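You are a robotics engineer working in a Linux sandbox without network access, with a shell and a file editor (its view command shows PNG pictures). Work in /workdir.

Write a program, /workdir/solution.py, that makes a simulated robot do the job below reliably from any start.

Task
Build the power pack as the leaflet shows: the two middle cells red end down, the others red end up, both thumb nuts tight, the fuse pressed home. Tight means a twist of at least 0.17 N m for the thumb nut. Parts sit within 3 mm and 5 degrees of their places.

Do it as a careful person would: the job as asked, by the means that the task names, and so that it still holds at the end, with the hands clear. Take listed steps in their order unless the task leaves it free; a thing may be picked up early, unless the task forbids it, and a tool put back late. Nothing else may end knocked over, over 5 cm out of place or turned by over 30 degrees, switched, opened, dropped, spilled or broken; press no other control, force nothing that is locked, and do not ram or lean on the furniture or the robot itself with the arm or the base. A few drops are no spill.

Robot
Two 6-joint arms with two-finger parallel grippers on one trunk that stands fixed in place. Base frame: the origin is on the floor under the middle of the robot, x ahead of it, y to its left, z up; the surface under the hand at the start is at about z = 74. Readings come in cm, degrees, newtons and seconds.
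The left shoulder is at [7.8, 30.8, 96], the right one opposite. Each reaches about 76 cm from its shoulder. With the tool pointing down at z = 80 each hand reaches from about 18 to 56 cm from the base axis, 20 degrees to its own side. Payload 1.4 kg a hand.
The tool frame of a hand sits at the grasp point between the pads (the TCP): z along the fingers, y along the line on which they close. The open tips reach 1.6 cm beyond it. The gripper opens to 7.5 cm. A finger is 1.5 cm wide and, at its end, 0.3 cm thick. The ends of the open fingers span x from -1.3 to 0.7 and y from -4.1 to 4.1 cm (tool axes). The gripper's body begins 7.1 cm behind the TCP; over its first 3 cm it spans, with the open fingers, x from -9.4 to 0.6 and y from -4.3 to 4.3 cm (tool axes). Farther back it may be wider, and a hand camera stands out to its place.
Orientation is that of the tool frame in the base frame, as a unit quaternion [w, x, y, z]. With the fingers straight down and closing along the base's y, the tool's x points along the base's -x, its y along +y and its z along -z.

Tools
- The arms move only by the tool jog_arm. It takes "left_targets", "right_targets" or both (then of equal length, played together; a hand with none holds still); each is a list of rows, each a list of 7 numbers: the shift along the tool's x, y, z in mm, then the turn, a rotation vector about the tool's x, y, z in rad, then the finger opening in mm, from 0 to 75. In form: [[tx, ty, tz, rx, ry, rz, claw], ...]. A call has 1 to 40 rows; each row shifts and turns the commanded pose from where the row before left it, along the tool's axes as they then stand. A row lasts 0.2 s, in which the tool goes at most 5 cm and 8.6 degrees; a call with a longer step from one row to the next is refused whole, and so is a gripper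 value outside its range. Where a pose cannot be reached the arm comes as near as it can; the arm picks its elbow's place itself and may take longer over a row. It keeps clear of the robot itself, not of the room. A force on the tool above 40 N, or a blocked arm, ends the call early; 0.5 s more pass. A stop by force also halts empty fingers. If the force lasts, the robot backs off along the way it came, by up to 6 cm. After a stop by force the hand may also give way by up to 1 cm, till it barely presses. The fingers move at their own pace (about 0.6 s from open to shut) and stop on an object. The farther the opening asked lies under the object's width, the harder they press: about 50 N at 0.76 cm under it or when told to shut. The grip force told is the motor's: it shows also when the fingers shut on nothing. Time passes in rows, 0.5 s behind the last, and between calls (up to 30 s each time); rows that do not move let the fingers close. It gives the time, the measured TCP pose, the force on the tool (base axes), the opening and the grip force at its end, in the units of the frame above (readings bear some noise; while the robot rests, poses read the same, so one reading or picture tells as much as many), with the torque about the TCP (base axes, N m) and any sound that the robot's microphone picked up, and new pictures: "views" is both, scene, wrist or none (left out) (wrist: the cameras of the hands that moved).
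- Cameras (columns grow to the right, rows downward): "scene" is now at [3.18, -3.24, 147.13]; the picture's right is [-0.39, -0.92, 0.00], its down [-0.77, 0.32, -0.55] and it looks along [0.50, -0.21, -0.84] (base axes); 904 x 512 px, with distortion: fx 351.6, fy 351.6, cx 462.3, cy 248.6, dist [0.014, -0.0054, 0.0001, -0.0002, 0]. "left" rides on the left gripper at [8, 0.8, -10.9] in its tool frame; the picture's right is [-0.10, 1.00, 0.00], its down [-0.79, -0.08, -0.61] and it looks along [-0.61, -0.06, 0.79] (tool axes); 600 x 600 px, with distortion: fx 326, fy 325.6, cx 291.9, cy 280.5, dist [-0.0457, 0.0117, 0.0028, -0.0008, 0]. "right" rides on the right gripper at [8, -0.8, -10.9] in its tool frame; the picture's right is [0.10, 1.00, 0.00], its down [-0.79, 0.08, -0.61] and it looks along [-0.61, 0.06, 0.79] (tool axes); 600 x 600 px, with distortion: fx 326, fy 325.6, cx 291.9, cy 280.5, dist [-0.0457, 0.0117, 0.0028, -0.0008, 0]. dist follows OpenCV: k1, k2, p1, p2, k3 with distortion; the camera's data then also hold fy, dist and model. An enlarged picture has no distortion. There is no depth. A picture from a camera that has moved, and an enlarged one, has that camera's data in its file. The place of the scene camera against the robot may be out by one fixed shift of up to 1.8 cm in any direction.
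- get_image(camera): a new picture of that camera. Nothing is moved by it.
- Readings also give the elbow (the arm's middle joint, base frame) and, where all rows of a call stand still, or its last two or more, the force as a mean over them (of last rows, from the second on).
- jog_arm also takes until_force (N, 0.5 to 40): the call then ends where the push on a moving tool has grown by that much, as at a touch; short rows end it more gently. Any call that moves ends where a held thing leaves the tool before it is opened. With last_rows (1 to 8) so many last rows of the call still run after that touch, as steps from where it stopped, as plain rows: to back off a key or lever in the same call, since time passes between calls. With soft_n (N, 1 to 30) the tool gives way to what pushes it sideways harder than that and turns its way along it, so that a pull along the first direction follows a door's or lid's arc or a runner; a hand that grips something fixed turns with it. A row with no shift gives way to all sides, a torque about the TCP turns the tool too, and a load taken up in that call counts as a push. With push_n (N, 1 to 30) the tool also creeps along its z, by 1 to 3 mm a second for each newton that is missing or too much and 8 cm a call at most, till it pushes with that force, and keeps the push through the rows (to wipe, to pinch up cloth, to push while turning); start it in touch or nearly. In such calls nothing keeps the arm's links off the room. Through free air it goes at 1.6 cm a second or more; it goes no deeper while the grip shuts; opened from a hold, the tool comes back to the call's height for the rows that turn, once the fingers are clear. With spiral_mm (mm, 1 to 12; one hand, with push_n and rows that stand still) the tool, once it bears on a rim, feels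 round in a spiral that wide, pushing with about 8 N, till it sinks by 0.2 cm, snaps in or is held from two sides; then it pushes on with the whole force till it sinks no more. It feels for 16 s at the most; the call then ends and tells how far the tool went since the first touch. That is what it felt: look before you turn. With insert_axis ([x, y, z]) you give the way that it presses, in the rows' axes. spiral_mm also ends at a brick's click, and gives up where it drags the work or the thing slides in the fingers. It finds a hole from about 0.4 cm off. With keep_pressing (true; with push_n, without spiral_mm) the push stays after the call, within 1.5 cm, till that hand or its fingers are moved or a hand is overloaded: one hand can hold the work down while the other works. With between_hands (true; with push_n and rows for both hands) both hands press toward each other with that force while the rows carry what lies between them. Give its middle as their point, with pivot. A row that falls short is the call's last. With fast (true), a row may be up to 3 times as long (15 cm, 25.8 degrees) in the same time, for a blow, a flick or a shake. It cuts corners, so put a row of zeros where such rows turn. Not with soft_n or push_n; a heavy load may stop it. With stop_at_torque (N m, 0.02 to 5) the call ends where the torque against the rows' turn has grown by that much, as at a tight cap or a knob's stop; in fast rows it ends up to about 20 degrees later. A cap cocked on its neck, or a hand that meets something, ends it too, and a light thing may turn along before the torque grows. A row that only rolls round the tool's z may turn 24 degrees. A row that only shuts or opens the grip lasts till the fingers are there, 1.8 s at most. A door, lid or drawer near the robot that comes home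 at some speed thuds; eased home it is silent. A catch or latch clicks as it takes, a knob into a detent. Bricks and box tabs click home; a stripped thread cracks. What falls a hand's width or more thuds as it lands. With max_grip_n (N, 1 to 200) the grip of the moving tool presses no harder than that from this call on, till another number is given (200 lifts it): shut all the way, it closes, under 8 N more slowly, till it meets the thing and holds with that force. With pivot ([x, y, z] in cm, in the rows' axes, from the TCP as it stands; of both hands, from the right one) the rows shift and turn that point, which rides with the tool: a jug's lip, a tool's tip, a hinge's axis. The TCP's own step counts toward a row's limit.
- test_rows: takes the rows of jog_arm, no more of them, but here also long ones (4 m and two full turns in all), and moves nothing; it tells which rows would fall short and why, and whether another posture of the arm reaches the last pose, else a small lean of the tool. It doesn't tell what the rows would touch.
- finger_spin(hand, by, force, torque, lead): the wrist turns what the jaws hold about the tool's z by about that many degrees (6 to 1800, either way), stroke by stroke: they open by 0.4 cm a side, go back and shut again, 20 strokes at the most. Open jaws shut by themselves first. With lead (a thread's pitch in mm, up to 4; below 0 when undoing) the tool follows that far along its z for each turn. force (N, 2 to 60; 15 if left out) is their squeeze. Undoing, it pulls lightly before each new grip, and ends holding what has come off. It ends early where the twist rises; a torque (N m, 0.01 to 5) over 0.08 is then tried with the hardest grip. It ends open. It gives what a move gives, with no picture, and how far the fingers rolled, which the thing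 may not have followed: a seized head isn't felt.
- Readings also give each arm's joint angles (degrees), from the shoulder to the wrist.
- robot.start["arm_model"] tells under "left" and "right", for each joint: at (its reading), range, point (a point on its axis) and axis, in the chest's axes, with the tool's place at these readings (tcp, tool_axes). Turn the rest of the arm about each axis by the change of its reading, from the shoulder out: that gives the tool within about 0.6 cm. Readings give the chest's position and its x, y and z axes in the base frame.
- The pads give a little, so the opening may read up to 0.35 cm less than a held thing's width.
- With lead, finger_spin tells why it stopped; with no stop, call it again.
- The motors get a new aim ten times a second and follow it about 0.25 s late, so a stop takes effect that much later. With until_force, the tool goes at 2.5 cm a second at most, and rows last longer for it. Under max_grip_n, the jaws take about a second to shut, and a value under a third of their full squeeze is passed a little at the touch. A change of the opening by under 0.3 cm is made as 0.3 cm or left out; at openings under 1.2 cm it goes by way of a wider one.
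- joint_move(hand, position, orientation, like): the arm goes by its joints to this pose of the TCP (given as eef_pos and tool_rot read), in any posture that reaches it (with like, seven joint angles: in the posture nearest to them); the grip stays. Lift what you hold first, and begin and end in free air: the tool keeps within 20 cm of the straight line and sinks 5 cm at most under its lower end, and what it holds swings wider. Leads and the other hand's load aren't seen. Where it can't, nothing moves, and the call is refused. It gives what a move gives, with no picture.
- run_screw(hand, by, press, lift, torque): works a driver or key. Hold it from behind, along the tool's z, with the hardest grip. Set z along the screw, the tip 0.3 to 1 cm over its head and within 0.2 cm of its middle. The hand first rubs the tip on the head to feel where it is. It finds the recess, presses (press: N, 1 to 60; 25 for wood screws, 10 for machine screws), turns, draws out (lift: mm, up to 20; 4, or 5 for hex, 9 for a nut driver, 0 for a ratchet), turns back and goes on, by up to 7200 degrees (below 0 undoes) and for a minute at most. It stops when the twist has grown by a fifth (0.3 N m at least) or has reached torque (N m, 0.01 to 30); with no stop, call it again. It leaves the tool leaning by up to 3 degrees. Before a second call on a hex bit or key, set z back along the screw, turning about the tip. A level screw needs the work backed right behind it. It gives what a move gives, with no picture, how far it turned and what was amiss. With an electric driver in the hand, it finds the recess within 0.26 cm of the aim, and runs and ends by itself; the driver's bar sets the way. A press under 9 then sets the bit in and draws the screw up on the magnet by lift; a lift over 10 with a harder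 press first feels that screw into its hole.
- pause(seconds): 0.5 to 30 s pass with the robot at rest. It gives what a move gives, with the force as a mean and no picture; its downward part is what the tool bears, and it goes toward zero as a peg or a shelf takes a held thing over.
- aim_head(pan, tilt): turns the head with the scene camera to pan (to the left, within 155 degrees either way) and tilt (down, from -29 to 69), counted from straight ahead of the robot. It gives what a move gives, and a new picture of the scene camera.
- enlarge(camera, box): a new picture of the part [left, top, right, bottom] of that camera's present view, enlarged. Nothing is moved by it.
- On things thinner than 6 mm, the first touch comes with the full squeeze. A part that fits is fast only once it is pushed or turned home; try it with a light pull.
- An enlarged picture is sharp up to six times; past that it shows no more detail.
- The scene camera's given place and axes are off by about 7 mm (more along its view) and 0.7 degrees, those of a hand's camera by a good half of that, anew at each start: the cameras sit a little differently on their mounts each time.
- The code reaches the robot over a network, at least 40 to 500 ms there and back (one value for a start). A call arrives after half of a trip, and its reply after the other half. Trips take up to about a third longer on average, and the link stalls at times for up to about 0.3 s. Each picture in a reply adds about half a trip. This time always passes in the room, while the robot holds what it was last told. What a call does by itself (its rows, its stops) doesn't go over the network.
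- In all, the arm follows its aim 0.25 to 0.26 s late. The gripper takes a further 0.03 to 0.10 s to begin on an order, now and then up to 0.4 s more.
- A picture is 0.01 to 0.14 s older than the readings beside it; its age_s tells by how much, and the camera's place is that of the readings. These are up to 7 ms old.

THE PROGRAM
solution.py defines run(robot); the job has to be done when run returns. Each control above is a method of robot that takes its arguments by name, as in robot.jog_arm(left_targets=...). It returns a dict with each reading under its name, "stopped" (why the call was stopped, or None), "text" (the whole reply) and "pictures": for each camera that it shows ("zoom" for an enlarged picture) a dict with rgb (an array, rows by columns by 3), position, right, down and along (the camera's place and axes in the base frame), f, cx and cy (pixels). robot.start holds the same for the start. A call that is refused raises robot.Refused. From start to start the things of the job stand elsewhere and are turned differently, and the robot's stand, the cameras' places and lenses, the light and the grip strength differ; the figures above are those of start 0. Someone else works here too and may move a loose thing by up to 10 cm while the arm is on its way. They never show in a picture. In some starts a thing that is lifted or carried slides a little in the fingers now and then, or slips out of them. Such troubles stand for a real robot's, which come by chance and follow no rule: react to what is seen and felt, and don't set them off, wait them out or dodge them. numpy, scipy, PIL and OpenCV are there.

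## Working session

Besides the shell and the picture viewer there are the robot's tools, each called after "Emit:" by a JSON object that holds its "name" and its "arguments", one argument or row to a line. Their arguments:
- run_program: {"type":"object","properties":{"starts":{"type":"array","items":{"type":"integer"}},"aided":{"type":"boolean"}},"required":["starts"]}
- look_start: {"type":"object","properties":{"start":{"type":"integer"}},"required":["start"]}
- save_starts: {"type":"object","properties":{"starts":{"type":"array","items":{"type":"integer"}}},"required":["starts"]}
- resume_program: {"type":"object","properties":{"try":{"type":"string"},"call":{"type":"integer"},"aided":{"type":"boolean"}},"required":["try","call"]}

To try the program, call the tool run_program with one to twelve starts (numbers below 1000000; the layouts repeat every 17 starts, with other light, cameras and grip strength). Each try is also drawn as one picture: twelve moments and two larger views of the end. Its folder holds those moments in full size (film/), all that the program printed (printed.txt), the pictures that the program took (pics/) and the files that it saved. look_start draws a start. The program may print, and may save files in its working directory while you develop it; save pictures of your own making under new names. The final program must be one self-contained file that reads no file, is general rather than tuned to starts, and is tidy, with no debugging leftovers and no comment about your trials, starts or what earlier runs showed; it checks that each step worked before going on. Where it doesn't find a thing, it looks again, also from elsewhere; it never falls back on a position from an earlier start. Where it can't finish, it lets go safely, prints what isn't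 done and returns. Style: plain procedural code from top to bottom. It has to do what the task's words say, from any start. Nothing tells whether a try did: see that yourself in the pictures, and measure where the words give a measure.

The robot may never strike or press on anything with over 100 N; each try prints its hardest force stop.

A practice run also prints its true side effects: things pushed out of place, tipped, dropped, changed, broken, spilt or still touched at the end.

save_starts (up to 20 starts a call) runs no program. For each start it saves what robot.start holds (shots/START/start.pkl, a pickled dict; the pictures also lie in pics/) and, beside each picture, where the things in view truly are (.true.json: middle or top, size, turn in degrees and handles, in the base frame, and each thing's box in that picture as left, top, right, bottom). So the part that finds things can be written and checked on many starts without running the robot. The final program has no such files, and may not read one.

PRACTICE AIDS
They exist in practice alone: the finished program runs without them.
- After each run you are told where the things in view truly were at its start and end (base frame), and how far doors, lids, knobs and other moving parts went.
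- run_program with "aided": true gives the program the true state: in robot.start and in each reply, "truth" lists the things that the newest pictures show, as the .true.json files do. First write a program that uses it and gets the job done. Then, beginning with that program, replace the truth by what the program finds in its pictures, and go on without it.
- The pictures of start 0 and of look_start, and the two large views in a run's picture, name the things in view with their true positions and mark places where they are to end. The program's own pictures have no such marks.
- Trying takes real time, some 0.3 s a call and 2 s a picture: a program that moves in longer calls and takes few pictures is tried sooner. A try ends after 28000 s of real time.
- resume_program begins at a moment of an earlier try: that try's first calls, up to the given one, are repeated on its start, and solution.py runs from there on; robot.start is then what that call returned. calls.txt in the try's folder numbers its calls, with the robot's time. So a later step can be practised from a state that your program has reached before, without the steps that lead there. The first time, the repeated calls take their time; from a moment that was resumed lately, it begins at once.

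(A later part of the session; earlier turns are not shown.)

```bash
cd /workdir/dev; cat src/a_math.py src/b_vision.py src/c_models.py
```

```text
import functools
import itertools

import numpy as np
import cv2
from scipy.optimize import least_squares
from scipy.spatial import ConvexHull
from scipy.spatial.transform import Rotation

UP = np.array([0.0, 0.0, 1.0])
TABLE = 74.0


# ----------------------------------------------------------------------------- poses (cm, degrees)

def rot(v):
    return cv2.Rodrigues(np.array(v, float).reshape(3, 1))[0]


def rotvec(R):
    return Rotation.from_matrix(R).as_rotvec()


def rx(degrees):
    c, s = np.cos(np.radians(degrees)), np.sin(np.radians(degrees))
    return np.array([[1, 0, 0], [0, c, -s], [0, s, c]])


def ry(degrees):
    c, s = np.cos(np.radians(degrees)), np.sin(np.radians(degrees))
    return np.array([[c, 0, s], [0, 1, 0], [-s, 0, c]])


def rz(degrees):
    c, s = np.cos(np.radians(degrees)), np.sin(np.radians(degrees))
    return np.array([[c, -s, 0], [s, c, 0], [0, 0, 1]])


def pose(R=None, p=(0, 0, 0)):
    T = np.eye(4)
    if R is not None:
        T[:3, :3] = R
    T[:3, 3] = p
    return T


def inv(T):
    return pose(T[:3, :3].T, -T[:3, :3].T @ T[:3, 3])


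def rigid(T):
    """A pose freed of rounding errors."""
    return pose(rot(rotvec(T[:3, :3])), T[:3, 3])


def move_points(T, points):
    return np.asarray(points, float) @ T[:3, :3].T + T[:3, 3]


def unit(v):
    return v / np.maximum(np.linalg.norm(v, axis=-1, keepdims=True), 1e-9)


# ----------------------------------------------------------------------------- shapes

def outline_box(hx, hy, r=0.0, at=(0, 0)):
    """Corners of a rectangle with rounded corners, counter-clockwise."""
    points = []
    for k, (sx, sy) in enumerate(((1, 1), (-1, 1), (-1, -1), (1, -1))):
        for a in np.linspace(0, np.pi / 2, 5 if r else 1) + k * np.pi / 2:
            points.append((at[0] + sx * (hx - r) + r * np.cos(a), at[1] + sy * (hy - r) + r * np.sin(a)))
    return np.array(points)


def outline_disc(r, at=(0, 0), n=28, phase=0.0):
    a = phase + np.arange(n) * 2 * np.pi / n
    return np.c_[np.cos(a), np.sin(a)] * r * (1.004 if n > 12 else 1) + at


def prism(outline, z0, z1, colour, holes=(), bevel=0.0, step=0.2):
    """An upright convex solid with round through holes: its planes and sample points on its edges."""
    side = np.roll(outline, -1, 0) - outline
    length = np.linalg.norm(side, axis=1)
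    along = np.c_[side / length[:, None], np.zeros(len(side))]
    normal = np.c_[along[:, 1], -along[:, 0], along[:, 2]]
    planes = np.r_[np.c_[normal, (normal[:, :2] * outline).sum(1)], [(0, 0, 1, z1), (0, 0, -1, -z0)]]
    edges = []
    for k in range(len(outline)):
        n = max(1, round(length[k] / step))
        for t in (np.arange(n) + 0.5) / n:
            for z, cap in ((z0, -UP), (z1, UP)):
                point = np.r_[outline[k] + t * side[k], z] - bevel * (normal[k] + cap)
                edges.append(np.r_[point, along[k], normal[k], cap, bevel])
        n = round((z1 - z0) / step)
        for t in (np.arange(n) + 0.5) / max(n, 1):
            edges.append(np.r_[outline[k], z0 + t * (z1 - z0), UP, normal[k], normal[k - 1], 0])
    for x, y, r in holes:
        for a in np.arange(0, 2 * np.pi, 2 * np.pi / max(12, round(2 * np.pi * r / step))):
            out = np.array([np.cos(a), np.sin(a), 0])
            edges.append(np.r_[np.r_[x, y, z1] + r * out, np.cross(UP, out), UP, -UP - 1e-3 * out, 0])
    middle = np.r_[outline.mean(0), (z0 + z1) / 2]
    corners = np.r_[np.c_[outline, np.full(len(outline), z0)], np.c_[outline, np.full(len(outline), z1)]]
    return dict(planes=planes, edges=np.array(edges), colour=colour, holes=holes, z=(z0, z1), frame=np.eye(4),
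                corners=corners, middle=middle, radius=np.linalg.norm(corners - middle, axis=1).max())


def hull(corners, colour="none", step=0.6):
    """A convex solid by its corners. Without a colour it only hides things and takes up room."""
    corners = np.array(corners, float)
    mesh = ConvexHull(corners)
    edges = []
    for face, others in enumerate(mesh.neighbors):
        for k, other in enumerate(others):
            n1, n2 = mesh.equations[[face, other], :3]
            a, b = corners[sorted(np.delete(mesh.simplices[face], k))]
            n = round(np.linalg.norm(b - a) / step) if face < other and n1 @ n2 < 0.9999 else 0
            edges += [np.r_[a + (b - a) * (i + 0.5) / n, unit(b - a), n1, n2, 0] for i in range(n)]
    planes = np.unique(mesh.equations.round(6), axis=0) * (1, 1, 1, -1)
    middle = corners.mean(0)
    return dict(planes=planes, edges=np.reshape(edges, (-1, 13)), colour=colour, holes=(), frame=np.eye(4),
                corners=corners, middle=middle, radius=np.linalg.norm(corners - middle, axis=1).max())


def placed(shape, T):
    return [dict(s, frame=T @ s["frame"]) for s in shape]


def cast(shape, rays):
    """For unit rays from the origin: the distance to the first solid that each meets, and its index."""
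    near, which = np.full(len(rays), np.inf), np.full(len(rays), -1)
    for k, s in enumerate(shape):
        back = inv(s["frame"])
        eye, d = back[:3, 3], rays @ back[:3, :3].T
        to = s["middle"] - eye
        ids = np.flatnonzero(to @ to - (d @ to) ** 2 < s["radius"] ** 2)
        if not len(ids):
            continue
        d = d[ids]
        slope = d @ s["planes"][:, :3].T
        t = (s["planes"][:, 3] - s["planes"][:, :3] @ eye) / np.where(abs(slope) < 1e-9, 1e-9, slope)
        t_in, t_out = np.where(slope < 0, t, -np.inf).max(1), np.where(slope >= 0, t, np.inf).min(1)
        hit = (t_in < t_out) & (t_in > 0)
        for x, y, r in s["holes"]:
            a, b = (eye[:2] + d[:, :2] * u[:, None] - (x, y) for u in (t_in, t_out))
            inside = np.hypot(*a.T) < r
            hit &= ~(inside & (np.hypot(*b.T) < r))
            t_in = np.where(inside, t_out - 1e-3, t_in)
        hit &= t_in < near[ids]
        near[ids[hit]], which[ids[hit]] = t_in[hit], k
    return near, which


def contour(shape, T, others=()):
    """The visible outline of a shape at pose T in the camera's frame, among other solids in that frame.

    Gives points and outward directions in the shape's frame, and the colour on either side."""
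    own = placed(shape, T)
    points, outward, owner = [], [], []
    for k, s in enumerate(own):
        e, R = s["edges"], s["frame"][:3, :3]
        if not len(e) or s["colour"] == "none":
            continue
        p = move_points(s["frame"], e[:, :3])
        n1, n2 = e[:, 6:9] @ R.T, e[:, 9:12] @ R.T
        keep = (n1 * p).sum(1) * (n2 * p).sum(1) < 0
        out = unit(np.cross(e[keep, 3:6] @ R.T, p[keep]))
        out *= np.sign((out * (n1 + n2)[keep]).sum(1))[:, None]
        points.append(p[keep] + out * e[keep, 12:13])
        outward.append(out)
        owner.append(np.full(keep.sum(), k))
    p, out, owner = np.concatenate(points), np.concatenate(outward), np.concatenate(owner)
    scene = own + list(others)
    colours = np.array([COLOURS.index(s["colour"]) for s in scene] + [0])
    depth = np.linalg.norm(p, axis=1)
    _, inner = cast(scene, unit(p - 0.05 * out))
    beyond, outer = cast(scene, unit(p + 0.1 * out))
    keep = (inner == owner) & (beyond > depth - 0.3) & (p[:, 2] > 1)
    rim = outer == owner
    keep &= np.where(rim, colours[owner] != COLOURS.index("black"), colours[outer] != colours[owner])
    behind = np.where(rim, 0, colours[outer])
    return move_points(inv(T), p[keep]), out[keep] @ T[:3, :3], colours[owner][keep], behind[keep]


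# ----------------------------------------------------------------------------- pictures

COLOURS = ["none", "black", "white", "grey", "red", "orange", "brass", "green", "blue", "wood"]
HUES = {"red": (2, 15, 0.26), "orange": (33, 15, 0.2), "brass": (62, 24, 0.12), "green": (148, 35, 0.11),
        "blue": (-122, 35, 0.12), "wood": (46, 22, 0.08)}


def likeness(rgb):
    """How much each pixel looks like each of COLOURS, from 0 to 1. Greys are told apart by contrast alone."""
    total = rgb.sum(-1) + 20
    u, v = (rgb[..., 0] - rgb[..., 1]) / total, (rgb[..., 1] - rgb[..., 2]) / total
    strength, hue = np.hypot(u, v), np.degrees(np.arctan2(v, u))
    plain = np.clip((0.2 - strength) / 0.1, 0, 1)
    maps = [np.ones_like(total), np.clip((330 - total) / 120, 0, 1) * np.maximum(plain, total < 90), plain, plain]
    for name in COLOURS[4:]:
        middle, width, full = HUES[name]
        off = abs((hue - middle + 180) % 360 - 180)
        maps.append(np.clip(2 - off / width * 1.3, 0, 1) * np.clip(1.5 * strength / full - 0.5, 0, 1))
    brass = COLOURS.index("brass")
    maps[brass] = np.maximum(maps[brass], np.clip((rgb[..., :2].min(-1) - 215) / 25, 0, 1))
    return np.stack(maps, -1).astype(np.float32)


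def project(picture, p):
    return p[..., :2] / np.maximum(p[..., 2:], 0.1) * picture["f"] + (picture["cx"], picture["cy"])


def sample(image, uv):
    """Bilinear samples of an image at an array of pixel places of shape (rows, columns, 2)."""
    return cv2.remap(image, uv.astype(np.float32), None, cv2.INTER_LINEAR, borderMode=cv2.BORDER_REPLICATE)


def step_match(inside, outside, colour, behind):
    """How well pairs of colours across an edge agree with the expected ones, from 0 to 1."""
    a, b = likeness(inside), likeness(outside)
    pick = lambda maps, c: np.take_along_axis(maps, np.broadcast_to(c[..., None], maps.shape[:-1] + (1,)), -1)[..., 0]
    brighter = np.log((inside.sum(-1) + 20) / (outside.sum(-1) + 20))
    change = np.linalg.norm(inside - outside, axis=-1) / (inside.sum(-1) + outside.sum(-1) + 40)
    contrast = np.select([colour == 1, colour == 2, colour == 3],
                         [-brighter / 0.45, brighter / 0.18, change / 0.06], 1.3 * (1 - pick(b, colour)))
    contrast = np.where((colour <= 3) & (behind > 3), np.maximum(contrast, pick(b, behind) - pick(a, behind)), contrast)
    return pick(a, colour) * np.clip(contrast, 0, 1) * np.where(behind > 3, 0.4 + 0.6 * pick(b, behind), 1)


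def edge_candidates(picture, uv, normal, colour, behind, reach):
    """Along each normal: the offsets in pixels of the three steps that fit best, and their merits."""
    gap = picture["gap"]
    s = np.arange(-reach - gap - 1, reach + gap + 2)
    profile = sample(picture["image"], uv[:, None] + s[None, :, None] * normal[:, None])
    slope = np.linalg.norm(profile[:, 2:] - profile[:, :-2], axis=-1)[:, gap - 1:len(s) - gap - 1]
    before, here, after = slope[:, :-2], slope[:, 1:-1], slope[:, 2:]
    inside, outside = profile[:, 1:-2 * gap - 1], profile[:, 2 * gap + 1:-1]
    merit = step_match(inside, outside, colour[:, None], behind[:, None])
    merit *= (here >= before) & (here > after)
    merit *= np.clip(here / (0.25 * np.linalg.norm(inside - outside, axis=-1) + 4), 0, 1) ** 2
    offset = s[gap + 1:-gap - 1] + 0.5 * (after - before) / np.maximum(2 * here - before - after, 1e-3)
    best = np.argsort(-merit, 1)[:, :3]
    return np.take_along_axis(offset, best, 1), np.take_along_axis(merit, best, 1)


def in_picture(picture, uv, margin=3):
    h, w = picture["image"].shape[:2]
    return (uv[..., 0] > margin) & (uv[..., 1] > margin) & (uv[..., 0] < w - margin) & (uv[..., 1] < h - margin)


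def nudge(T, d):
    return T @ pose(rot(d[3:]), d[:3])


def difference(A, B):
    """The nudge that takes A to B."""
    D = inv(A) @ B
    return np.r_[D[:3, 3], rotvec(D[:3, :3])]


def refine(picture, shape, T, prior, spread, others=(), reach=0.5):
    """Fits a shape's pose in the camera's frame to the edges in a picture.

    The pose is expected at prior, give or take spread (cm and degrees, in the shape's own axes).
    Gives the pose, the share of the outline that was found, and the number of outline points."""
    stiffness = np.diag(1 / np.r_[spread[:3], np.radians(spread[3:])] ** 2)
    scale = picture["f"] / np.linalg.norm(T[:3, 3])
    fine = max(0.8, 0.025 * scale)
    for span in (max(reach * scale, 4), max(0.4 * reach * scale, 4), 3 * fine + 1):
        points, out, colour, behind = contour(shape, T, others)
        p = move_points(T, points)
        uv = project(picture, p)
        keep = in_picture(picture, uv)
        if keep.sum() < 12:
            return T, 0.0, int(keep.sum())
        points, uv = points[keep], uv[keep]
        normal = unit(project(picture, p[keep] + 0.01 * out[keep] @ T[:3, :3].T) - uv)
        offset, merit = edge_candidates(picture, uv, normal, colour[keep], behind[keep], int(np.ceil(span)))
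        for sigma in np.geomspace(max(span / 2, fine), max(span / 6, fine), 6):
            p = move_points(T, points)
            miss = offset - ((project(picture, p) - uv) * normal).sum(1)[:, None]
            weight = merit * np.exp(-0.5 * (miss / sigma) ** 2)
            found = weight.max(1)
            weight /= weight.sum(1, keepdims=True) + 0.15
            g = picture["f"] / p[:, 2:] * np.c_[normal, -(normal * p[:, :2]).sum(1) / p[:, 2]] @ T[:3, :3]
            J = np.c_[g, np.cross(points, g)]
            trust = 0.5 / sigma ** 2
            H = trust * J.T @ (J * weight.sum(1)[:, None]) + stiffness
            T = nudge(T, np.linalg.solve(H, trust * J.T @ (weight * miss).sum(1) + stiffness @ difference(T, prior)))
    return T, float(np.minimum(found / 0.5, 1).mean()), len(points)


def search(picture, shape, starts, shifts, others=(), slack=0.2, keep=3):
    """Slides a shape's outline over a picture. starts are poses and shifts are vectors, in the camera's frame.

    Gives the best few poses that differ from each other, each with its score."""
    blur = 0.35 * slack * picture["f"] / np.linalg.norm(starts[0][:3, 3])
    image = cv2.GaussianBlur(picture["image"], (0, 0), max(blur, 0.5))
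    results = []
    for T in starts:
        points, out, colour, behind = contour(shape, T, [s for s in others if s["colour"] != "none"])
        if len(points) < 12:
            continue
        ids = np.linspace(0, len(points) - 1, min(len(points), 110)).astype(int)
        p, out = move_points(T, points[ids]), out[ids] @ T[:3, :3].T
        inner, outer = (project(picture, shifts[:, None] + p + side * slack * out) for side in (-1, 1))
        match = step_match(sample(image, inner), sample(image, outer), colour[ids][None], behind[ids][None])
        seen = in_picture(picture, inner)
        if "covered" in picture:
            seen &= sample(picture["covered"], inner) < 0.5
        score = (match * seen).sum(1) / np.maximum(seen.sum(1), 0.6 * len(ids))
        results += [(float(score[k]), pose(p=shifts[k]) @ T) for k in np.argsort(-score)[:keep * 4]]
    best = []
    for score, T in sorted(results, key=lambda r: -r[0]):
        apart = [difference(T, B) for _, B in best]
        if len(best) < keep and all(np.linalg.norm(d[:3]) > 4 * slack or np.linalg.norm(d[3:]) > 0.3 for d in apart):
            best.append((score, T))
    return best


def camera_frame(picture):
    return rigid(pose(np.array([picture["right"], picture["down"], picture["along"]]).T, picture["position"]))


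def prepare(picture):
    """Readies a picture without distortion for fitting."""
    rgb = picture["rgb"].astype(np.float32)
    small = rgb[::6, ::6].reshape(-1, 3)
    grey = small[(np.ptp(small, axis=1) < 0.25 * small.max(1)) & (small.min(1) > 60) & (small.max(1) < 235)]
    cast_of = np.median(grey / grey.mean(1, keepdims=True), 0) if len(grey) > 200 else np.ones(3)
    return dict(image=cv2.GaussianBlur(rgb / cast_of.astype(np.float32), (0, 0), 0.8), gap=3,
                frame=camera_frame(picture), f=picture["f"], cx=picture["cx"], cy=picture["cy"])


# ----------------------------------------------------------------------------- the parts
# Each part's frame sits in the middle of its underside, with z up and x along the pack.

COLUMN, ROW, POST = 2.7, 1.7, 5.61
SOCKETS = [(i * COLUMN, j * ROW) for i in (0, -1, 1) for j in (1, -1)]
POSTS = [(-POST, 0), (POST, 0)]


def decal(outline, z, colour, step=0.2):
    return prism(outline, z, z + 0.01, colour, step=step)


def white_plate(outline, height, holes):
    """Only the top of a white plate stands out from the table; its sides are in shade."""
    return [prism(outline, 0, height - 0.02, "none", holes), prism(outline, height - 0.02, height, "white", holes)]


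BASE = [prism(outline_box(8.15, 4.43), 0, 1.1, "none"), decal(outline_box(8.13, 4.41), 1.11, "white", 0.3),
        prism(outline_box(4.29, 3.08, 0.37), 1.12, 2.55, "black", [(x, y, 1.0) for x, y in SOCKETS]),
        prism(outline_box(0.77, 1.27, 0.15, (7.41, 0)), 1.12, 2.31, "brass", bevel=0.12)]
BASE += [decal(outline_disc(0.62, at), 1.2, "white") for at in SOCKETS]
BASE += [prism(outline_disc(0.647, at, 6, np.pi / 6), 1.12, 6.25, "brass") for at in POSTS]
BASE += [prism(outline_disc(0.29, at, 16), 6.25, 9.9, "grey", bevel=0.08) for at in POSTS]
BASE += [decal(outline_box(*arm, at=(x, -3.8)), 1.12, "red") for x in (-COLUMN, COLUMN)
         for arm in ((0.415, 0.108), (0.108, 0.415))]
CELL = [prism(outline_disc(0.92), 0, 5.25, "green", bevel=0.05),
        prism(outline_disc(0.92), 5.25, 6.5, "red", bevel=0.05),
        decal(outline_disc(0.415), 6.5, "grey"), decal(outline_disc(0.73), -0.01, "grey")]
FRAME = white_plate(outline_box(6.61, 2.97, 0.42), 0.8, [(*at, 0.965) for at in SOCKETS] + [(*at, 0.345) for at in POSTS])
WIDE = [prism(outline_box(2.6, 2.95, 0.5), 0, 1.2, "blue", bevel=0.03), decal(outline_box(2.01, 2.26), 1.2, "orange")]
NARROW = [prism(outline_box(1.25, 2.95, 0.5), 0, 1.2, "red", bevel=0.03), decal(outline_box(0.66, 2.26), 1.2, "orange")]
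BOARD = [prism(outline_box(6.6, 2.49), 1.3, 1.6, "green", [(x, y, 0.378) for x, y in POSTS]),
         prism(outline_box(1.69, 0.585), 1.6, 2.87, "black"),
         prism(outline_box(1.085, 0.435, at=(-2.51, -1.86)), 1.6, 2.39, "white")]
BOARD += [prism(outline_box(0.4, 0.45, at=(x, 1.66)), 1.6, 1.82, "black") for x in (-0.6, 0.6, 1.8, 3.0)]
BOARD += [prism(outline_disc(0.6, at, 8), 0, 1.3, "none", [(*at, 0.378)]) for at in POSTS]
NUT = [prism(outline_disc(1.19), 0.43, 1.4, "brass", [(0, 0, 0.32)], step=0.15),
       prism(outline_disc(0.6, n=8), 0, 0.43, "none")]
FUSE = [prism(outline_box(1.44, 0.45, 0.1), 1.19, 3.3, "orange", bevel=0.08, step=0.15)]
FUSE += [prism(outline_box(0.41, 0.03, at=(x, 0)), 0, 1.19, "grey", step=0.15) for x in (-0.83, 0.83)]
HOLDER = white_plate(outline_box(6.6, 4.6, 0.5), 1.6, [(x, y, 1.0) for x in (-4.6, 0, 4.6) for y in (-2.7, 2.7)])
REST = [prism(outline_box(8.75, 3.5), 0, 0.5, "wood", step=0.4),
        prism(outline_box(0.48, 3.2, at=(-6.6, 0)), 0.5, 1.6, "wood", step=0.4),
        prism(outline_box(0.48, 3.2, at=(1.4, 0)), 0.5, 1.6, "wood", step=0.4),
        prism(outline_box(0.9, 1.8, at=(6.85, 0)), 0.5, 2.1, "wood", step=0.4)]
LEAFLET = placed([prism(outline_box(15.1, 21.1, at=(15.1, 0)), -0.1, 0, "white", step=0.8)], pose(ry(-60)))
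LEAFLET += [hull([(x, y, z) for x, z in ((0.4, 0), (15.5, 26), (24, 26), (24, 0)) for y in (-21, 21)], step=1.5)]


# ----------------------------------------------------------------------------- the hand

TIP = 1.5
FINGER = [(TIP, -0.45, 0.65, 0.27), (-1.2, -2.7, 0.68, 0.72), (-5.0, -6.0, 0.7, 2.6), (-7.1, -8.8, 0.7, 3.2)]


def block(xs, ys, zs):
    return hull([(x, y, z) for x in xs for y in ys for z in zs])


def fingers(opening, pad=0.0):
    """The fingers in the tool's frame, grown by pad."""
    return [hull([(x, side * (opening / 2 + y), z + pad * (z > 0)) for z, x0, x1, thick in levels
                  for x in (x0 - pad, x1 + pad) for y in (-pad, thick + pad)])
            for side in (-1, 1) for levels in zip(FINGER, FINGER[1:])]


def fingertips():
    """The faces that make the outline of the wide open fingers, as the hand's camera sees it."""
    solids = []
    for side in (-1, 1):
        inner = ((0.65, 1.4), (-0.41, 1.4), (-1.61, 0.1), (-4.23, -3.9), (0.65, -3.9))
        solids.append(hull([(x, side * y, z) for x, z in inner for y in (3.765, 3.785)], "black", 0.08))
        for edge in (((1.4, 0.25), (-0.94, 0.67), (-3.9, 0.67)), ((0.06, 0.1), (-3.9, 1.88))):
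            solids.append(hull([(x, side * (3.765 + y), z) for z, thick in edge for y in (0.01, thick)
                                for x in (0.62, 0.64)], "black", 0.08))
    return [dict(s, edges=s["edges"][s["edges"][:, 2] > -2.9]) for s in solids]


PALM = [block((-9.8, 1.2), (-5.2, 5.2), (-6.2, -10.2))]
WRIST = [block((6.3, 10), (-2.7, 2.7), (-9.2, -13.4)), block((-1, 8), (-1.5, 1.5), (-10, -14)),
         block((-8.4, -0.4), (-4, 4), (-10, -17)), block((-9.9, 1.1), (-5.5, 5.5), (-14, -28))]
ROBOT_PLATE = [block((-10, 15.5), (-48, 48), (85, 89))]
```

```bash
cd /workdir/dev; cat src/d_kin.py src/e_arm.py src/f_calib.py
```

```text
# ----------------------------------------------------------------------------- the arms' geometry
# Joint angles are counted as on the right arm, with the wrist's sideways joint from its middle.
# The true angles are the readings plus OFFSET, which is found by calibration.

SIDE = {"left": 1, "right": -1}
OTHER = {"left": "right", "right": "left"}
LOW = np.array([-120, -60, 24, -86, -84, -115.0])
HIGH = np.array([120, 112, 171, 86, 84, 115.0])
OFFSET = {hand: np.zeros(6) for hand in SIDE}
AXES = (2, 1, 1, 1, 0, 2)


def link_frames(hand, q):
    """The frames of the six joints and of the tool."""
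    steps = [pose(rz(q[0]), (6, 30 * SIDE[hand], 96)), pose(ry(q[1]), (2, 0, 0)), pose(ry(q[2]), (0, 0, 26.4)),
             pose(ry(q[3]), (-6, 0, 24.5)), pose(rx(q[4]), (0, 0, 7.4)), pose(rz(q[5])), pose(p=(4.4, 0, 16.625))]
    frames = [steps[0]]
    for step in steps[1:]:
        frames.append(frames[-1] @ step)
    return frames


def forward(hand, q):
    return link_frames(hand, q)[-1]


def jacobian(hand, q):
    """The tool's shift (cm) and turn (degrees) in base axes for a degree of each joint."""
    frames = link_frames(hand, q)
    axes = np.array([F[:3, a] for F, a in zip(frames, AXES)])
    arms = frames[-1][:3, 3] - np.array([F[:3, 3] for F in frames[:6]])
    return np.r_[np.radians(np.cross(axes, arms).T), axes.T]


def inverse(hand, T):
    """The joint angles for a tool pose, or None where it is too far."""
    wrist = T[:3, 3] - T[:3, :3] @ (4.4, 0, 16.625) - (6, 30 * SIDE[hand], 96)
    q1 = np.degrees(np.arctan2(wrist[1], wrist[0]))
    M = rz(-q1) @ T[:3, :3]
    pitch = np.degrees(np.arctan2(M[0, 2], M[2, 2])) % 360
    q5 = np.degrees(np.arcsin(np.clip(-M[1, 2], -1, 1)))
    N = (ry(pitch) @ rx(q5)).T @ M
    out = np.hypot(wrist[0], wrist[1]) - 2 - 7.4 * np.sin(np.radians(pitch))
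    up = wrist[2] - 7.4 * np.cos(np.radians(pitch))
    forearm = np.hypot(24.5, 6)
    c = (out ** 2 + up ** 2 - 26.4 ** 2 - forearm ** 2) / (2 * 26.4 * forearm)
    if abs(c) > 1:
        return None
    bend = np.arccos(c)
    q2 = np.degrees(np.arctan2(out, up) - np.arctan2(forearm * np.sin(bend), 26.4 + forearm * c))
    q3 = np.degrees(bend + np.arctan2(6, 24.5))
    return np.array([q1, q2, q3, pitch - q2 - q3, q5, np.degrees(np.arctan2(N[1, 0], N[0, 0]))])


def room(hand, T):
    """How many degrees the joints keep from their limits at a tool pose; negative where it is out of reach."""
    q = inverse(hand, T)
    return -90.0 if q is None else float(np.minimum(q - OFFSET[hand] - LOW, HIGH + OFFSET[hand] - q).min())


def pointing(yaw, lean=0.0):
    """The tool pointing down with its camera toward -x, its tip leaning away from the camera, then turned by yaw."""
    return rz(yaw) @ ry(180 - lean)


def read_pose(reply, hand):
    w, x, y, z = reply[hand + "_tool_rot"]
    return pose(Rotation.from_quat([x, y, z, w]).as_matrix(), reply[hand + "_eef_pos"])


# ----------------------------------------------------------------------------- driving the arms
# The joints lag behind their aim by a band of friction. Every move leads each joint by that band,
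# and ends by taking the lead away, so that the arm does not creep on.

BAND = np.array([0.35, 0.72, 0.72, 0.62, 0.68, 0.62])
LAG = np.array([0.05, 0.1, 0.08, 0.17, 0.17, 0.17])
ROW_TIME = 0.2


class Trouble(Exception):
    """A step did not go as planned."""


def make_arm(robot, hand):
    """An arm's state: its true joint angles q, its aim in the readings' terms, and what it holds."""
    read, lens = inverse(hand, read_pose(robot.start, hand)), robot.start["pictures"][hand]
    return dict(robot=robot, hand=hand, q=read, aim=read, offset=OFFSET[hand], band=BAND.copy(), adrift=False,
                lens=lens, mount=inv(read_pose(robot.start, hand)) @ camera_frame(lens),
                claw=7.5, width=robot.start[hand + "_grip_width"], held=None)


def tool(arm):
    return forward(arm["hand"], arm["q"])


def take_reply(arm, reply):
    read = inverse(arm["hand"], read_pose(reply, arm["hand"]))
    if read is None:
        read = np.array(reply[arm["hand"] + "_joint angles"])[[0, 1, 3, 4, 5, 6]] - (0, 0, 0, 0, 90, 0)
        read[[0, 4, 5]] *= -SIDE[arm["hand"]]
    arm.update(q=read + arm["offset"], width=reply[arm["hand"] + "_grip_width"], reply=reply)
    if reply["stopped"]:
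        arm.update(aim=read, adrift=True)


def send(arm, aims, **options):
    """Sends a series of joint aims as rows. Gives why the arm stopped early, or None."""
    hand, rows, last = arm["hand"], [], arm["aim"]
    for aim in aims:
        d = difference(forward(hand, last), forward(hand, aim))
        n = int(max(np.linalg.norm(d[:3]) / 4.8, np.degrees(np.linalg.norm(d[3:])) / 8.3)) + 1
        for k in range(n):
            d = difference(*(forward(hand, last + (aim - last) * j / n) for j in (k, k + 1)))
            rows.append([*(10 * d[:3]).tolist(), *d[3:].tolist(), 10 * float(arm["claw"])])
        last = aim
    arm["aim"] = last
    for first in range(0, len(rows), 40):
        reply = arm["robot"].jog_arm(**{hand + "_targets": rows[first:first + 40]}, views="none", **options)
        take_reply(arm, reply)
        if reply["stopped"]:
            return reply["stopped"]
    return None


def drive(arm, path, wait=2, free=True, **options):
    """Follows joint angles, one set to a row. In free air, the miss at the end is learnt from."""
    path = np.r_[[arm["q"]], path]
    speed = np.gradient(np.r_[path, path[-1:]], axis=0)[:-1] / ROW_TIME
    speed[[0, -1]] = 0
    way, run, aims = np.zeros(6), np.zeros(6), []
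    for k, q in enumerate(path):
        step = path[min(k + 1, len(path) - 1)] - path[max(k - 1, 0)]
        turned = (abs(step) > 0.04) & (np.sign(step) != way)
        way = np.where(turned, np.sign(step), way)
        run = np.where(turned, 0, run) + abs(q - path[max(k - 1, 0)])
        band = arm["band"] + (0, 0.95 * max(np.sin(np.radians(q[1])), 0), 0, 0, 0, 0)
        aims.append(q - arm["offset"] + way * band + LAG * speed[k])
    stopped = send(arm, aims + aims[-1:] * wait + [path[-1] - arm["offset"]], **options)
    if free and not stopped:
        miss = np.where((run > 0.7) | arm["adrift"], arm["q"] - path[-1], 0)
        arm["aim"] = arm["aim"] + miss * (1.0 if arm["adrift"] else 0.6)
        arm["band"] = np.clip(arm["band"] - 0.1 * way * np.clip(miss, -0.5, 0.5), 0.6 * BAND, 1.6 * BAND)
        arm["adrift"] = False
    return stopped


def between(a, b, n=None):
    """Joint angles on the way from a to b, without a."""
    n = n or int(abs(b - a).max() / 3) + 1
    return [a + (b - a) * k / n for k in range(1, n + 1)]


def straight(hand, A, B):
    """Joint angles along a straight line between two tool poses, or None where it leaves the arm's reach."""
    d = difference(A, B)
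    n = int(max(np.linalg.norm(d[:3]), np.degrees(np.linalg.norm(d[3:])) / 3)) + 1
    path = [inverse(hand, nudge(A, d * k / n)) for k in range(1, n + 1)]
    return None if any(q is None for q in path) else path


def paced(arm, path, speed):
    """One set of joint angles to a row along a path, easing in and out of speed (cm/s)."""
    path = np.r_[[arm["q"]], path]
    poses = [forward(arm["hand"], q) for q in path]
    steps = np.array([difference(A, B) for A, B in zip(poses, poses[1:])])
    rows = np.max([np.linalg.norm(steps[:, :3], axis=1) / (speed * ROW_TIME),
                   np.degrees(np.linalg.norm(steps[:, 3:], axis=1)) / min(7.2, 0.7 * speed),
                   abs(np.diff(path, axis=0)).max(1) / 9], axis=0)
    done = np.r_[0, np.cumsum(rows + 1e-6)]
    n = int(done[-1] + 2.6)
    pace = np.minimum(1, np.minimum(np.arange(n) + 1.2, np.arange(n)[::-1] + 0.7) / 2.2)
    return np.array([np.interp(np.cumsum(pace) / pace.sum() * done[-1], done, joint) for joint in path.T]).T


def set_fingers(arm, opening, force=None):
    arm["claw"] = float(np.clip(opening, 0, 7.5))
    send(arm, [arm["aim"]] * 2, **({"max_grip_n": force} if force else {}))


def settle(arm, T, within, back=UP, tries=4):
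    """Brings the tool to a pose within so many cm across the direction back, from which it comes in.

    Joints stick when they are moved by a little, so each try backs off and comes in afresh."""
    hand = arm["hand"]
    goal, away = inverse(hand, T), inverse(hand, pose(p=1.3 * back) @ T)
    if goal is None or away is None:
        raise Trouble("a pose is out of reach")
    J = jacobian(hand, goal)[:3]
    across = np.eye(3) - np.outer(back, back)
    signs = np.array(list(itertools.product((-1, 1), repeat=6)))
    options = signs * np.maximum(abs(away - goal), (0.9, 1.4, 1.4, 1.4, 1.3, 1.3))
    swing = options @ J.T
    away = goal + options[np.argmin(np.linalg.norm(swing - 1.3 * back, axis=1))]
    for _ in range(tries):
        miss = tool(arm)[:3, 3] - T[:3, 3]
        turn = np.degrees(np.linalg.norm(difference(tool(arm), T)[3:]))
        if np.linalg.norm(across @ miss) < within and abs(miss @ back) < within + 0.12 and turn < 0.5 + 6 * within:
            return True
        if drive(arm, between(arm["q"], away, 2) + [away] + between(away, goal, 4)):
            return False
    return False


# ----------------------------------------------------------------------------- room for the hands

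def body_of(solids):
    """Solids gathered for distance tests."""
    points, planes = [], []
    for s in solids:
        edges = s["edges"][:, :3]
        points.append(move_points(s["frame"], edges[::1 + len(edges) // 110]))
        planes.append(s["planes"] * (1, 1, 1, -1) @ inv(s["frame"]))
    sizes = np.array([len(p) for p in planes])
    return dict(points=np.concatenate(points), planes=np.concatenate(planes), starts=np.cumsum(sizes) - sizes)


def outside(body, points):
    """How far the nearest of the points lies outside a body; a little less than that by its corners."""
    if not len(points):
        return np.inf
    heights = body["planes"][:, :3] @ points.T + body["planes"][:, 3:]
    return float(np.maximum.reduceat(heights, body["starts"]).min())


@functools.lru_cache(200)
def hand_solids(opening):
    return fingers(opening) + PALM + WRIST


@functools.lru_cache(200)
def hand_body(opening):
    return body_of(hand_solids(opening))


def moved(body, T):
    points = move_points(T, body["points"])
    return dict(body, points=points, planes=body["planes"] @ inv(T), low=points.min(0), high=points.max(0))


def gap(body, obstacles, enough=3.0):
    """The room between a body and other bodies, counted no further than enough."""
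    for other in obstacles:
        if enough > 0 and (other["low"] < body["high"] + enough).all() and (other["high"] > body["low"] - enough).all():
            for a, b in ((body, other), (other, body)):
                near = ((b["points"] > a["low"] - enough) & (b["points"] < a["high"] + enough)).all(1)
                enough = min(enough, outside(a, b["points"][near]))
    return enough


# ----------------------------------------------------------------------------- looking with the hands

SIGHT = unit(np.array([-0.42, 0.0, 0.91]))


def corners_of(shape, T):
    return np.concatenate([move_points(T @ s["frame"], s["corners"]) for s in shape])


def grid(reach, step, heights=(0.0,)):
    ticks = np.arange(-round(reach / step), round(reach / step) + 1) * step
    return np.array([(x, y, z) for x in ticks for y in ticks for z in heights if np.hypot(x, y) <= reach + step / 2])


def hand_picture(arm, u, v, half):
    """A square from a hand's camera, enlarged, with the camera's calibrated pose and the fingers that are in the way."""
    size = min(arm["lens"]["rgb"].shape[:2])
    half = int(np.clip(half, size / 8, size / 2))
    u, v = np.clip((u, v), half, size - half).astype(int).tolist()
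    reply = arm["robot"].enlarge(camera=arm["hand"], box=[u - half, v - half, u + half, v + half])
    picture = prepare(reply["pictures"]["zoom"])
    own = placed(hand_outline(round(arm["width"], 1)), inv(arm["mount"]))
    return dict(picture, frame=tool(arm) @ arm["mount"], own=own, covered=coverage(picture, own))


@functools.lru_cache(200)
def hand_outline(opening):
    return fingers(opening + 0.1, 0.1) + PALM


def look(arm, points, margin=1.5):
    """A picture from a hand's camera that takes in these places."""
    lens = arm["lens"]
    seen = move_points(inv(tool(arm) @ arm["mount"]), points)
    uv = np.clip(project(lens, seen), 0, lens["rgb"].shape[0])
    half = np.ptp(uv, axis=0).max() / 2 + margin * lens["f"] / max(seen[:, 2].mean(), 5)
    return hand_picture(arm, *(uv.min(0) + uv.max(0)) / 2, half)


def coverage(picture, solids):
    """Marks the pixels that these solids, given in the camera's frame, cover."""
    mask = np.zeros(picture["image"].shape[:2], np.float32)
    for s in solids:
        corners = move_points(s["frame"], s["corners"])
        corners = corners[corners[:, 2] > 0.5]
        if len(corners) > 2:
            cv2.fillConvexPoly(mask, cv2.convexHull(project(picture, corners).clip(-4000, 4000).astype(np.int32)), 1)
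    return mask


def sighting_poses(hand, target, count):
    """Joint angles, as unlike each other as may be, from which a hand's camera sees a target from the robot's side."""
    options = []
    bearing = np.degrees(np.arctan2(target[1] - 30 * SIDE[hand], target[0] - 6))
    for turn, lean, sway, height in itertools.product(range(-90, 91, 15), (-10, 5, 20, 35), (-15, 0, 15), (17, 21)):
        R = rz(bearing + turn) @ rx(sway) @ pointing(0, lean)
        sight, camera = R @ SIGHT, R @ (8, 0, -10.9)
        distance = (TABLE + height + camera[2] - target[2]) / max(-sight[2], 0.01)
        T = pose(R, target - distance * sight - camera)
        front = move_points(T, hand_body(7.5)["points"])[:, 0].max()
        if distance < 40 and room(hand, T) > 6 and T[0, 3] > 20 and front < target[0] + 5 and T[1, 3] * SIDE[hand] > -18:
            options.append(inverse(hand, T))
    if len(options) < count:
        raise Trouble("the base cannot be seen from near enough")
    options = np.array(options)
    chosen = [options[np.argmin(np.linalg.norm(options - options.mean(0), axis=1))]]
    while len(chosen) < count:
        apart = np.linalg.norm((options[:, None] - np.array(chosen)) * (1, 1, 1, 1, 1, 0.7), axis=2)
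        chosen.append(options[apart.min(1).argmax()])
    return sorted(chosen, key=lambda q: q[5] * SIDE[hand])


def find_fingers(arm, pictures):
    """Sets the camera's place on the hand from the fingers' outline in pictures with different backgrounds."""
    picture = dict(pictures[0], image=np.percentile([p["image"] for p in pictures], 75, axis=0).astype(np.float32))
    del picture["covered"]
    shape, expected = fingertips(), inv(arm["mount"])
    T = search(picture, shape, [expected], grid(1.0, 0.1, (-1, -0.5, 0, 0.5, 1)), slack=0.12, keep=1)[0][1]
    T, score, _ = refine(picture, shape, T, expected, (0.5, 0.5, 0.5, 0.02, 0.02, 0.02), reach=0.3)
    arm["fingers"] = (T, np.array([0.06, 0.04, 0.1])) if score > 0.6 else (expected, np.full(3, 0.35))


def solve_offsets(arms, sightings, base):
    """Fits the joints' offsets, the cameras' mounts and the base's place to all sightings of the base."""

    def unpack(x):
        fits = {arm["hand"]: (v[:6], inv(nudge(arm["fingers"][0], np.r_[v[6:9], np.radians(v[9:])])))
                for arm, v in zip(arms, x[4:].reshape(-1, 12))}
        return fits, pose(p=x[:3]) @ base @ pose(rz(x[3]))

    def misses(x):
        fits, place = unpack(x)
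        out = [x[:4] / (0.7, 0.7, 0.03, 0.4)]
        out += [v / np.r_[[2.5] * 6, arm["fingers"][1], [0.3] * 3] for arm, v in zip(arms, x[4:].reshape(-1, 12))]
        for hand, read, seen in sightings:
            d = difference(forward(hand, read + fits[hand][0]) @ fits[hand][1] @ seen, place)
            out.append(np.r_[d[:3] / (0.06, 0.06, 0.08), np.degrees(d[3:]) / 0.25])
        return np.concatenate(out)

    result = least_squares(misses, np.zeros(4 + 12 * len(arms)), loss="soft_l1", f_scale=2)
    fits, place = unpack(result.x)
    for arm in arms:
        offset, arm["mount"] = fits[arm["hand"]]
        arm["q"] = arm["q"] - arm["offset"] + offset
        arm["offset"][:] = offset
    return place, float(np.sqrt(np.mean(result.fun[-6 * len(sightings):] ** 2)))


def park_pose(hand):
    return inverse(hand, pose(pointing(0), (22, 45 * SIDE[hand], 100)))


def calibrate(arms, base):
    """Looks at the base from several postures of each arm to learn where the hands and cameras truly are."""
    sightings, expected = [], base
    for arm in arms:
        arm["fingers"] = (inv(arm["mount"]), np.full(3, 0.35))
    for arm in arms:
        lens, pictures, before = arm["lens"], [], len(sightings)
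        for q in sighting_poses(arm["hand"], base[:3, 3] + 2 * UP, 5):
            drive(arm, paced(arm, between(arm["q"], q), 20))
            picture = hand_picture(arm, lens["cx"], lens["cy"] - 0.2 * lens["f"], 0.58 * lens["f"])
            pictures.append(picture)
            view = inv(picture["frame"])
            starts = [view @ expected @ pose(rz(turn)) for turn in (-6, 0, 6)]
            fits = []
            for _, T in search(picture, BASE, starts, grid(5, 0.3, (-2, 0, 2)), slack=0.3, keep=2):
                for reach in (1.0, 0.3):
                    T, score, _ = refine(picture, BASE, T, T, (2, 2, 2, 4, 4, 4), picture["own"], reach)
                fits.append((score, T))
            score, T = max(fits, key=lambda fit: fit[0])
            if score > 0.6:
                sightings.append((arm["hand"], arm["q"] - arm["offset"], T))
                expected, _ = solve_offsets(arms, sightings, base)
        if len(sightings) < before + 3:
            raise Trouble("the %s hand's camera does not see the base" % arm["hand"])
        find_fingers(arm, pictures)
        drive(arm, paced(arm, between(arm["q"], park_pose(arm["hand"])), 20))
    return solve_offsets(arms, sightings, base)
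```

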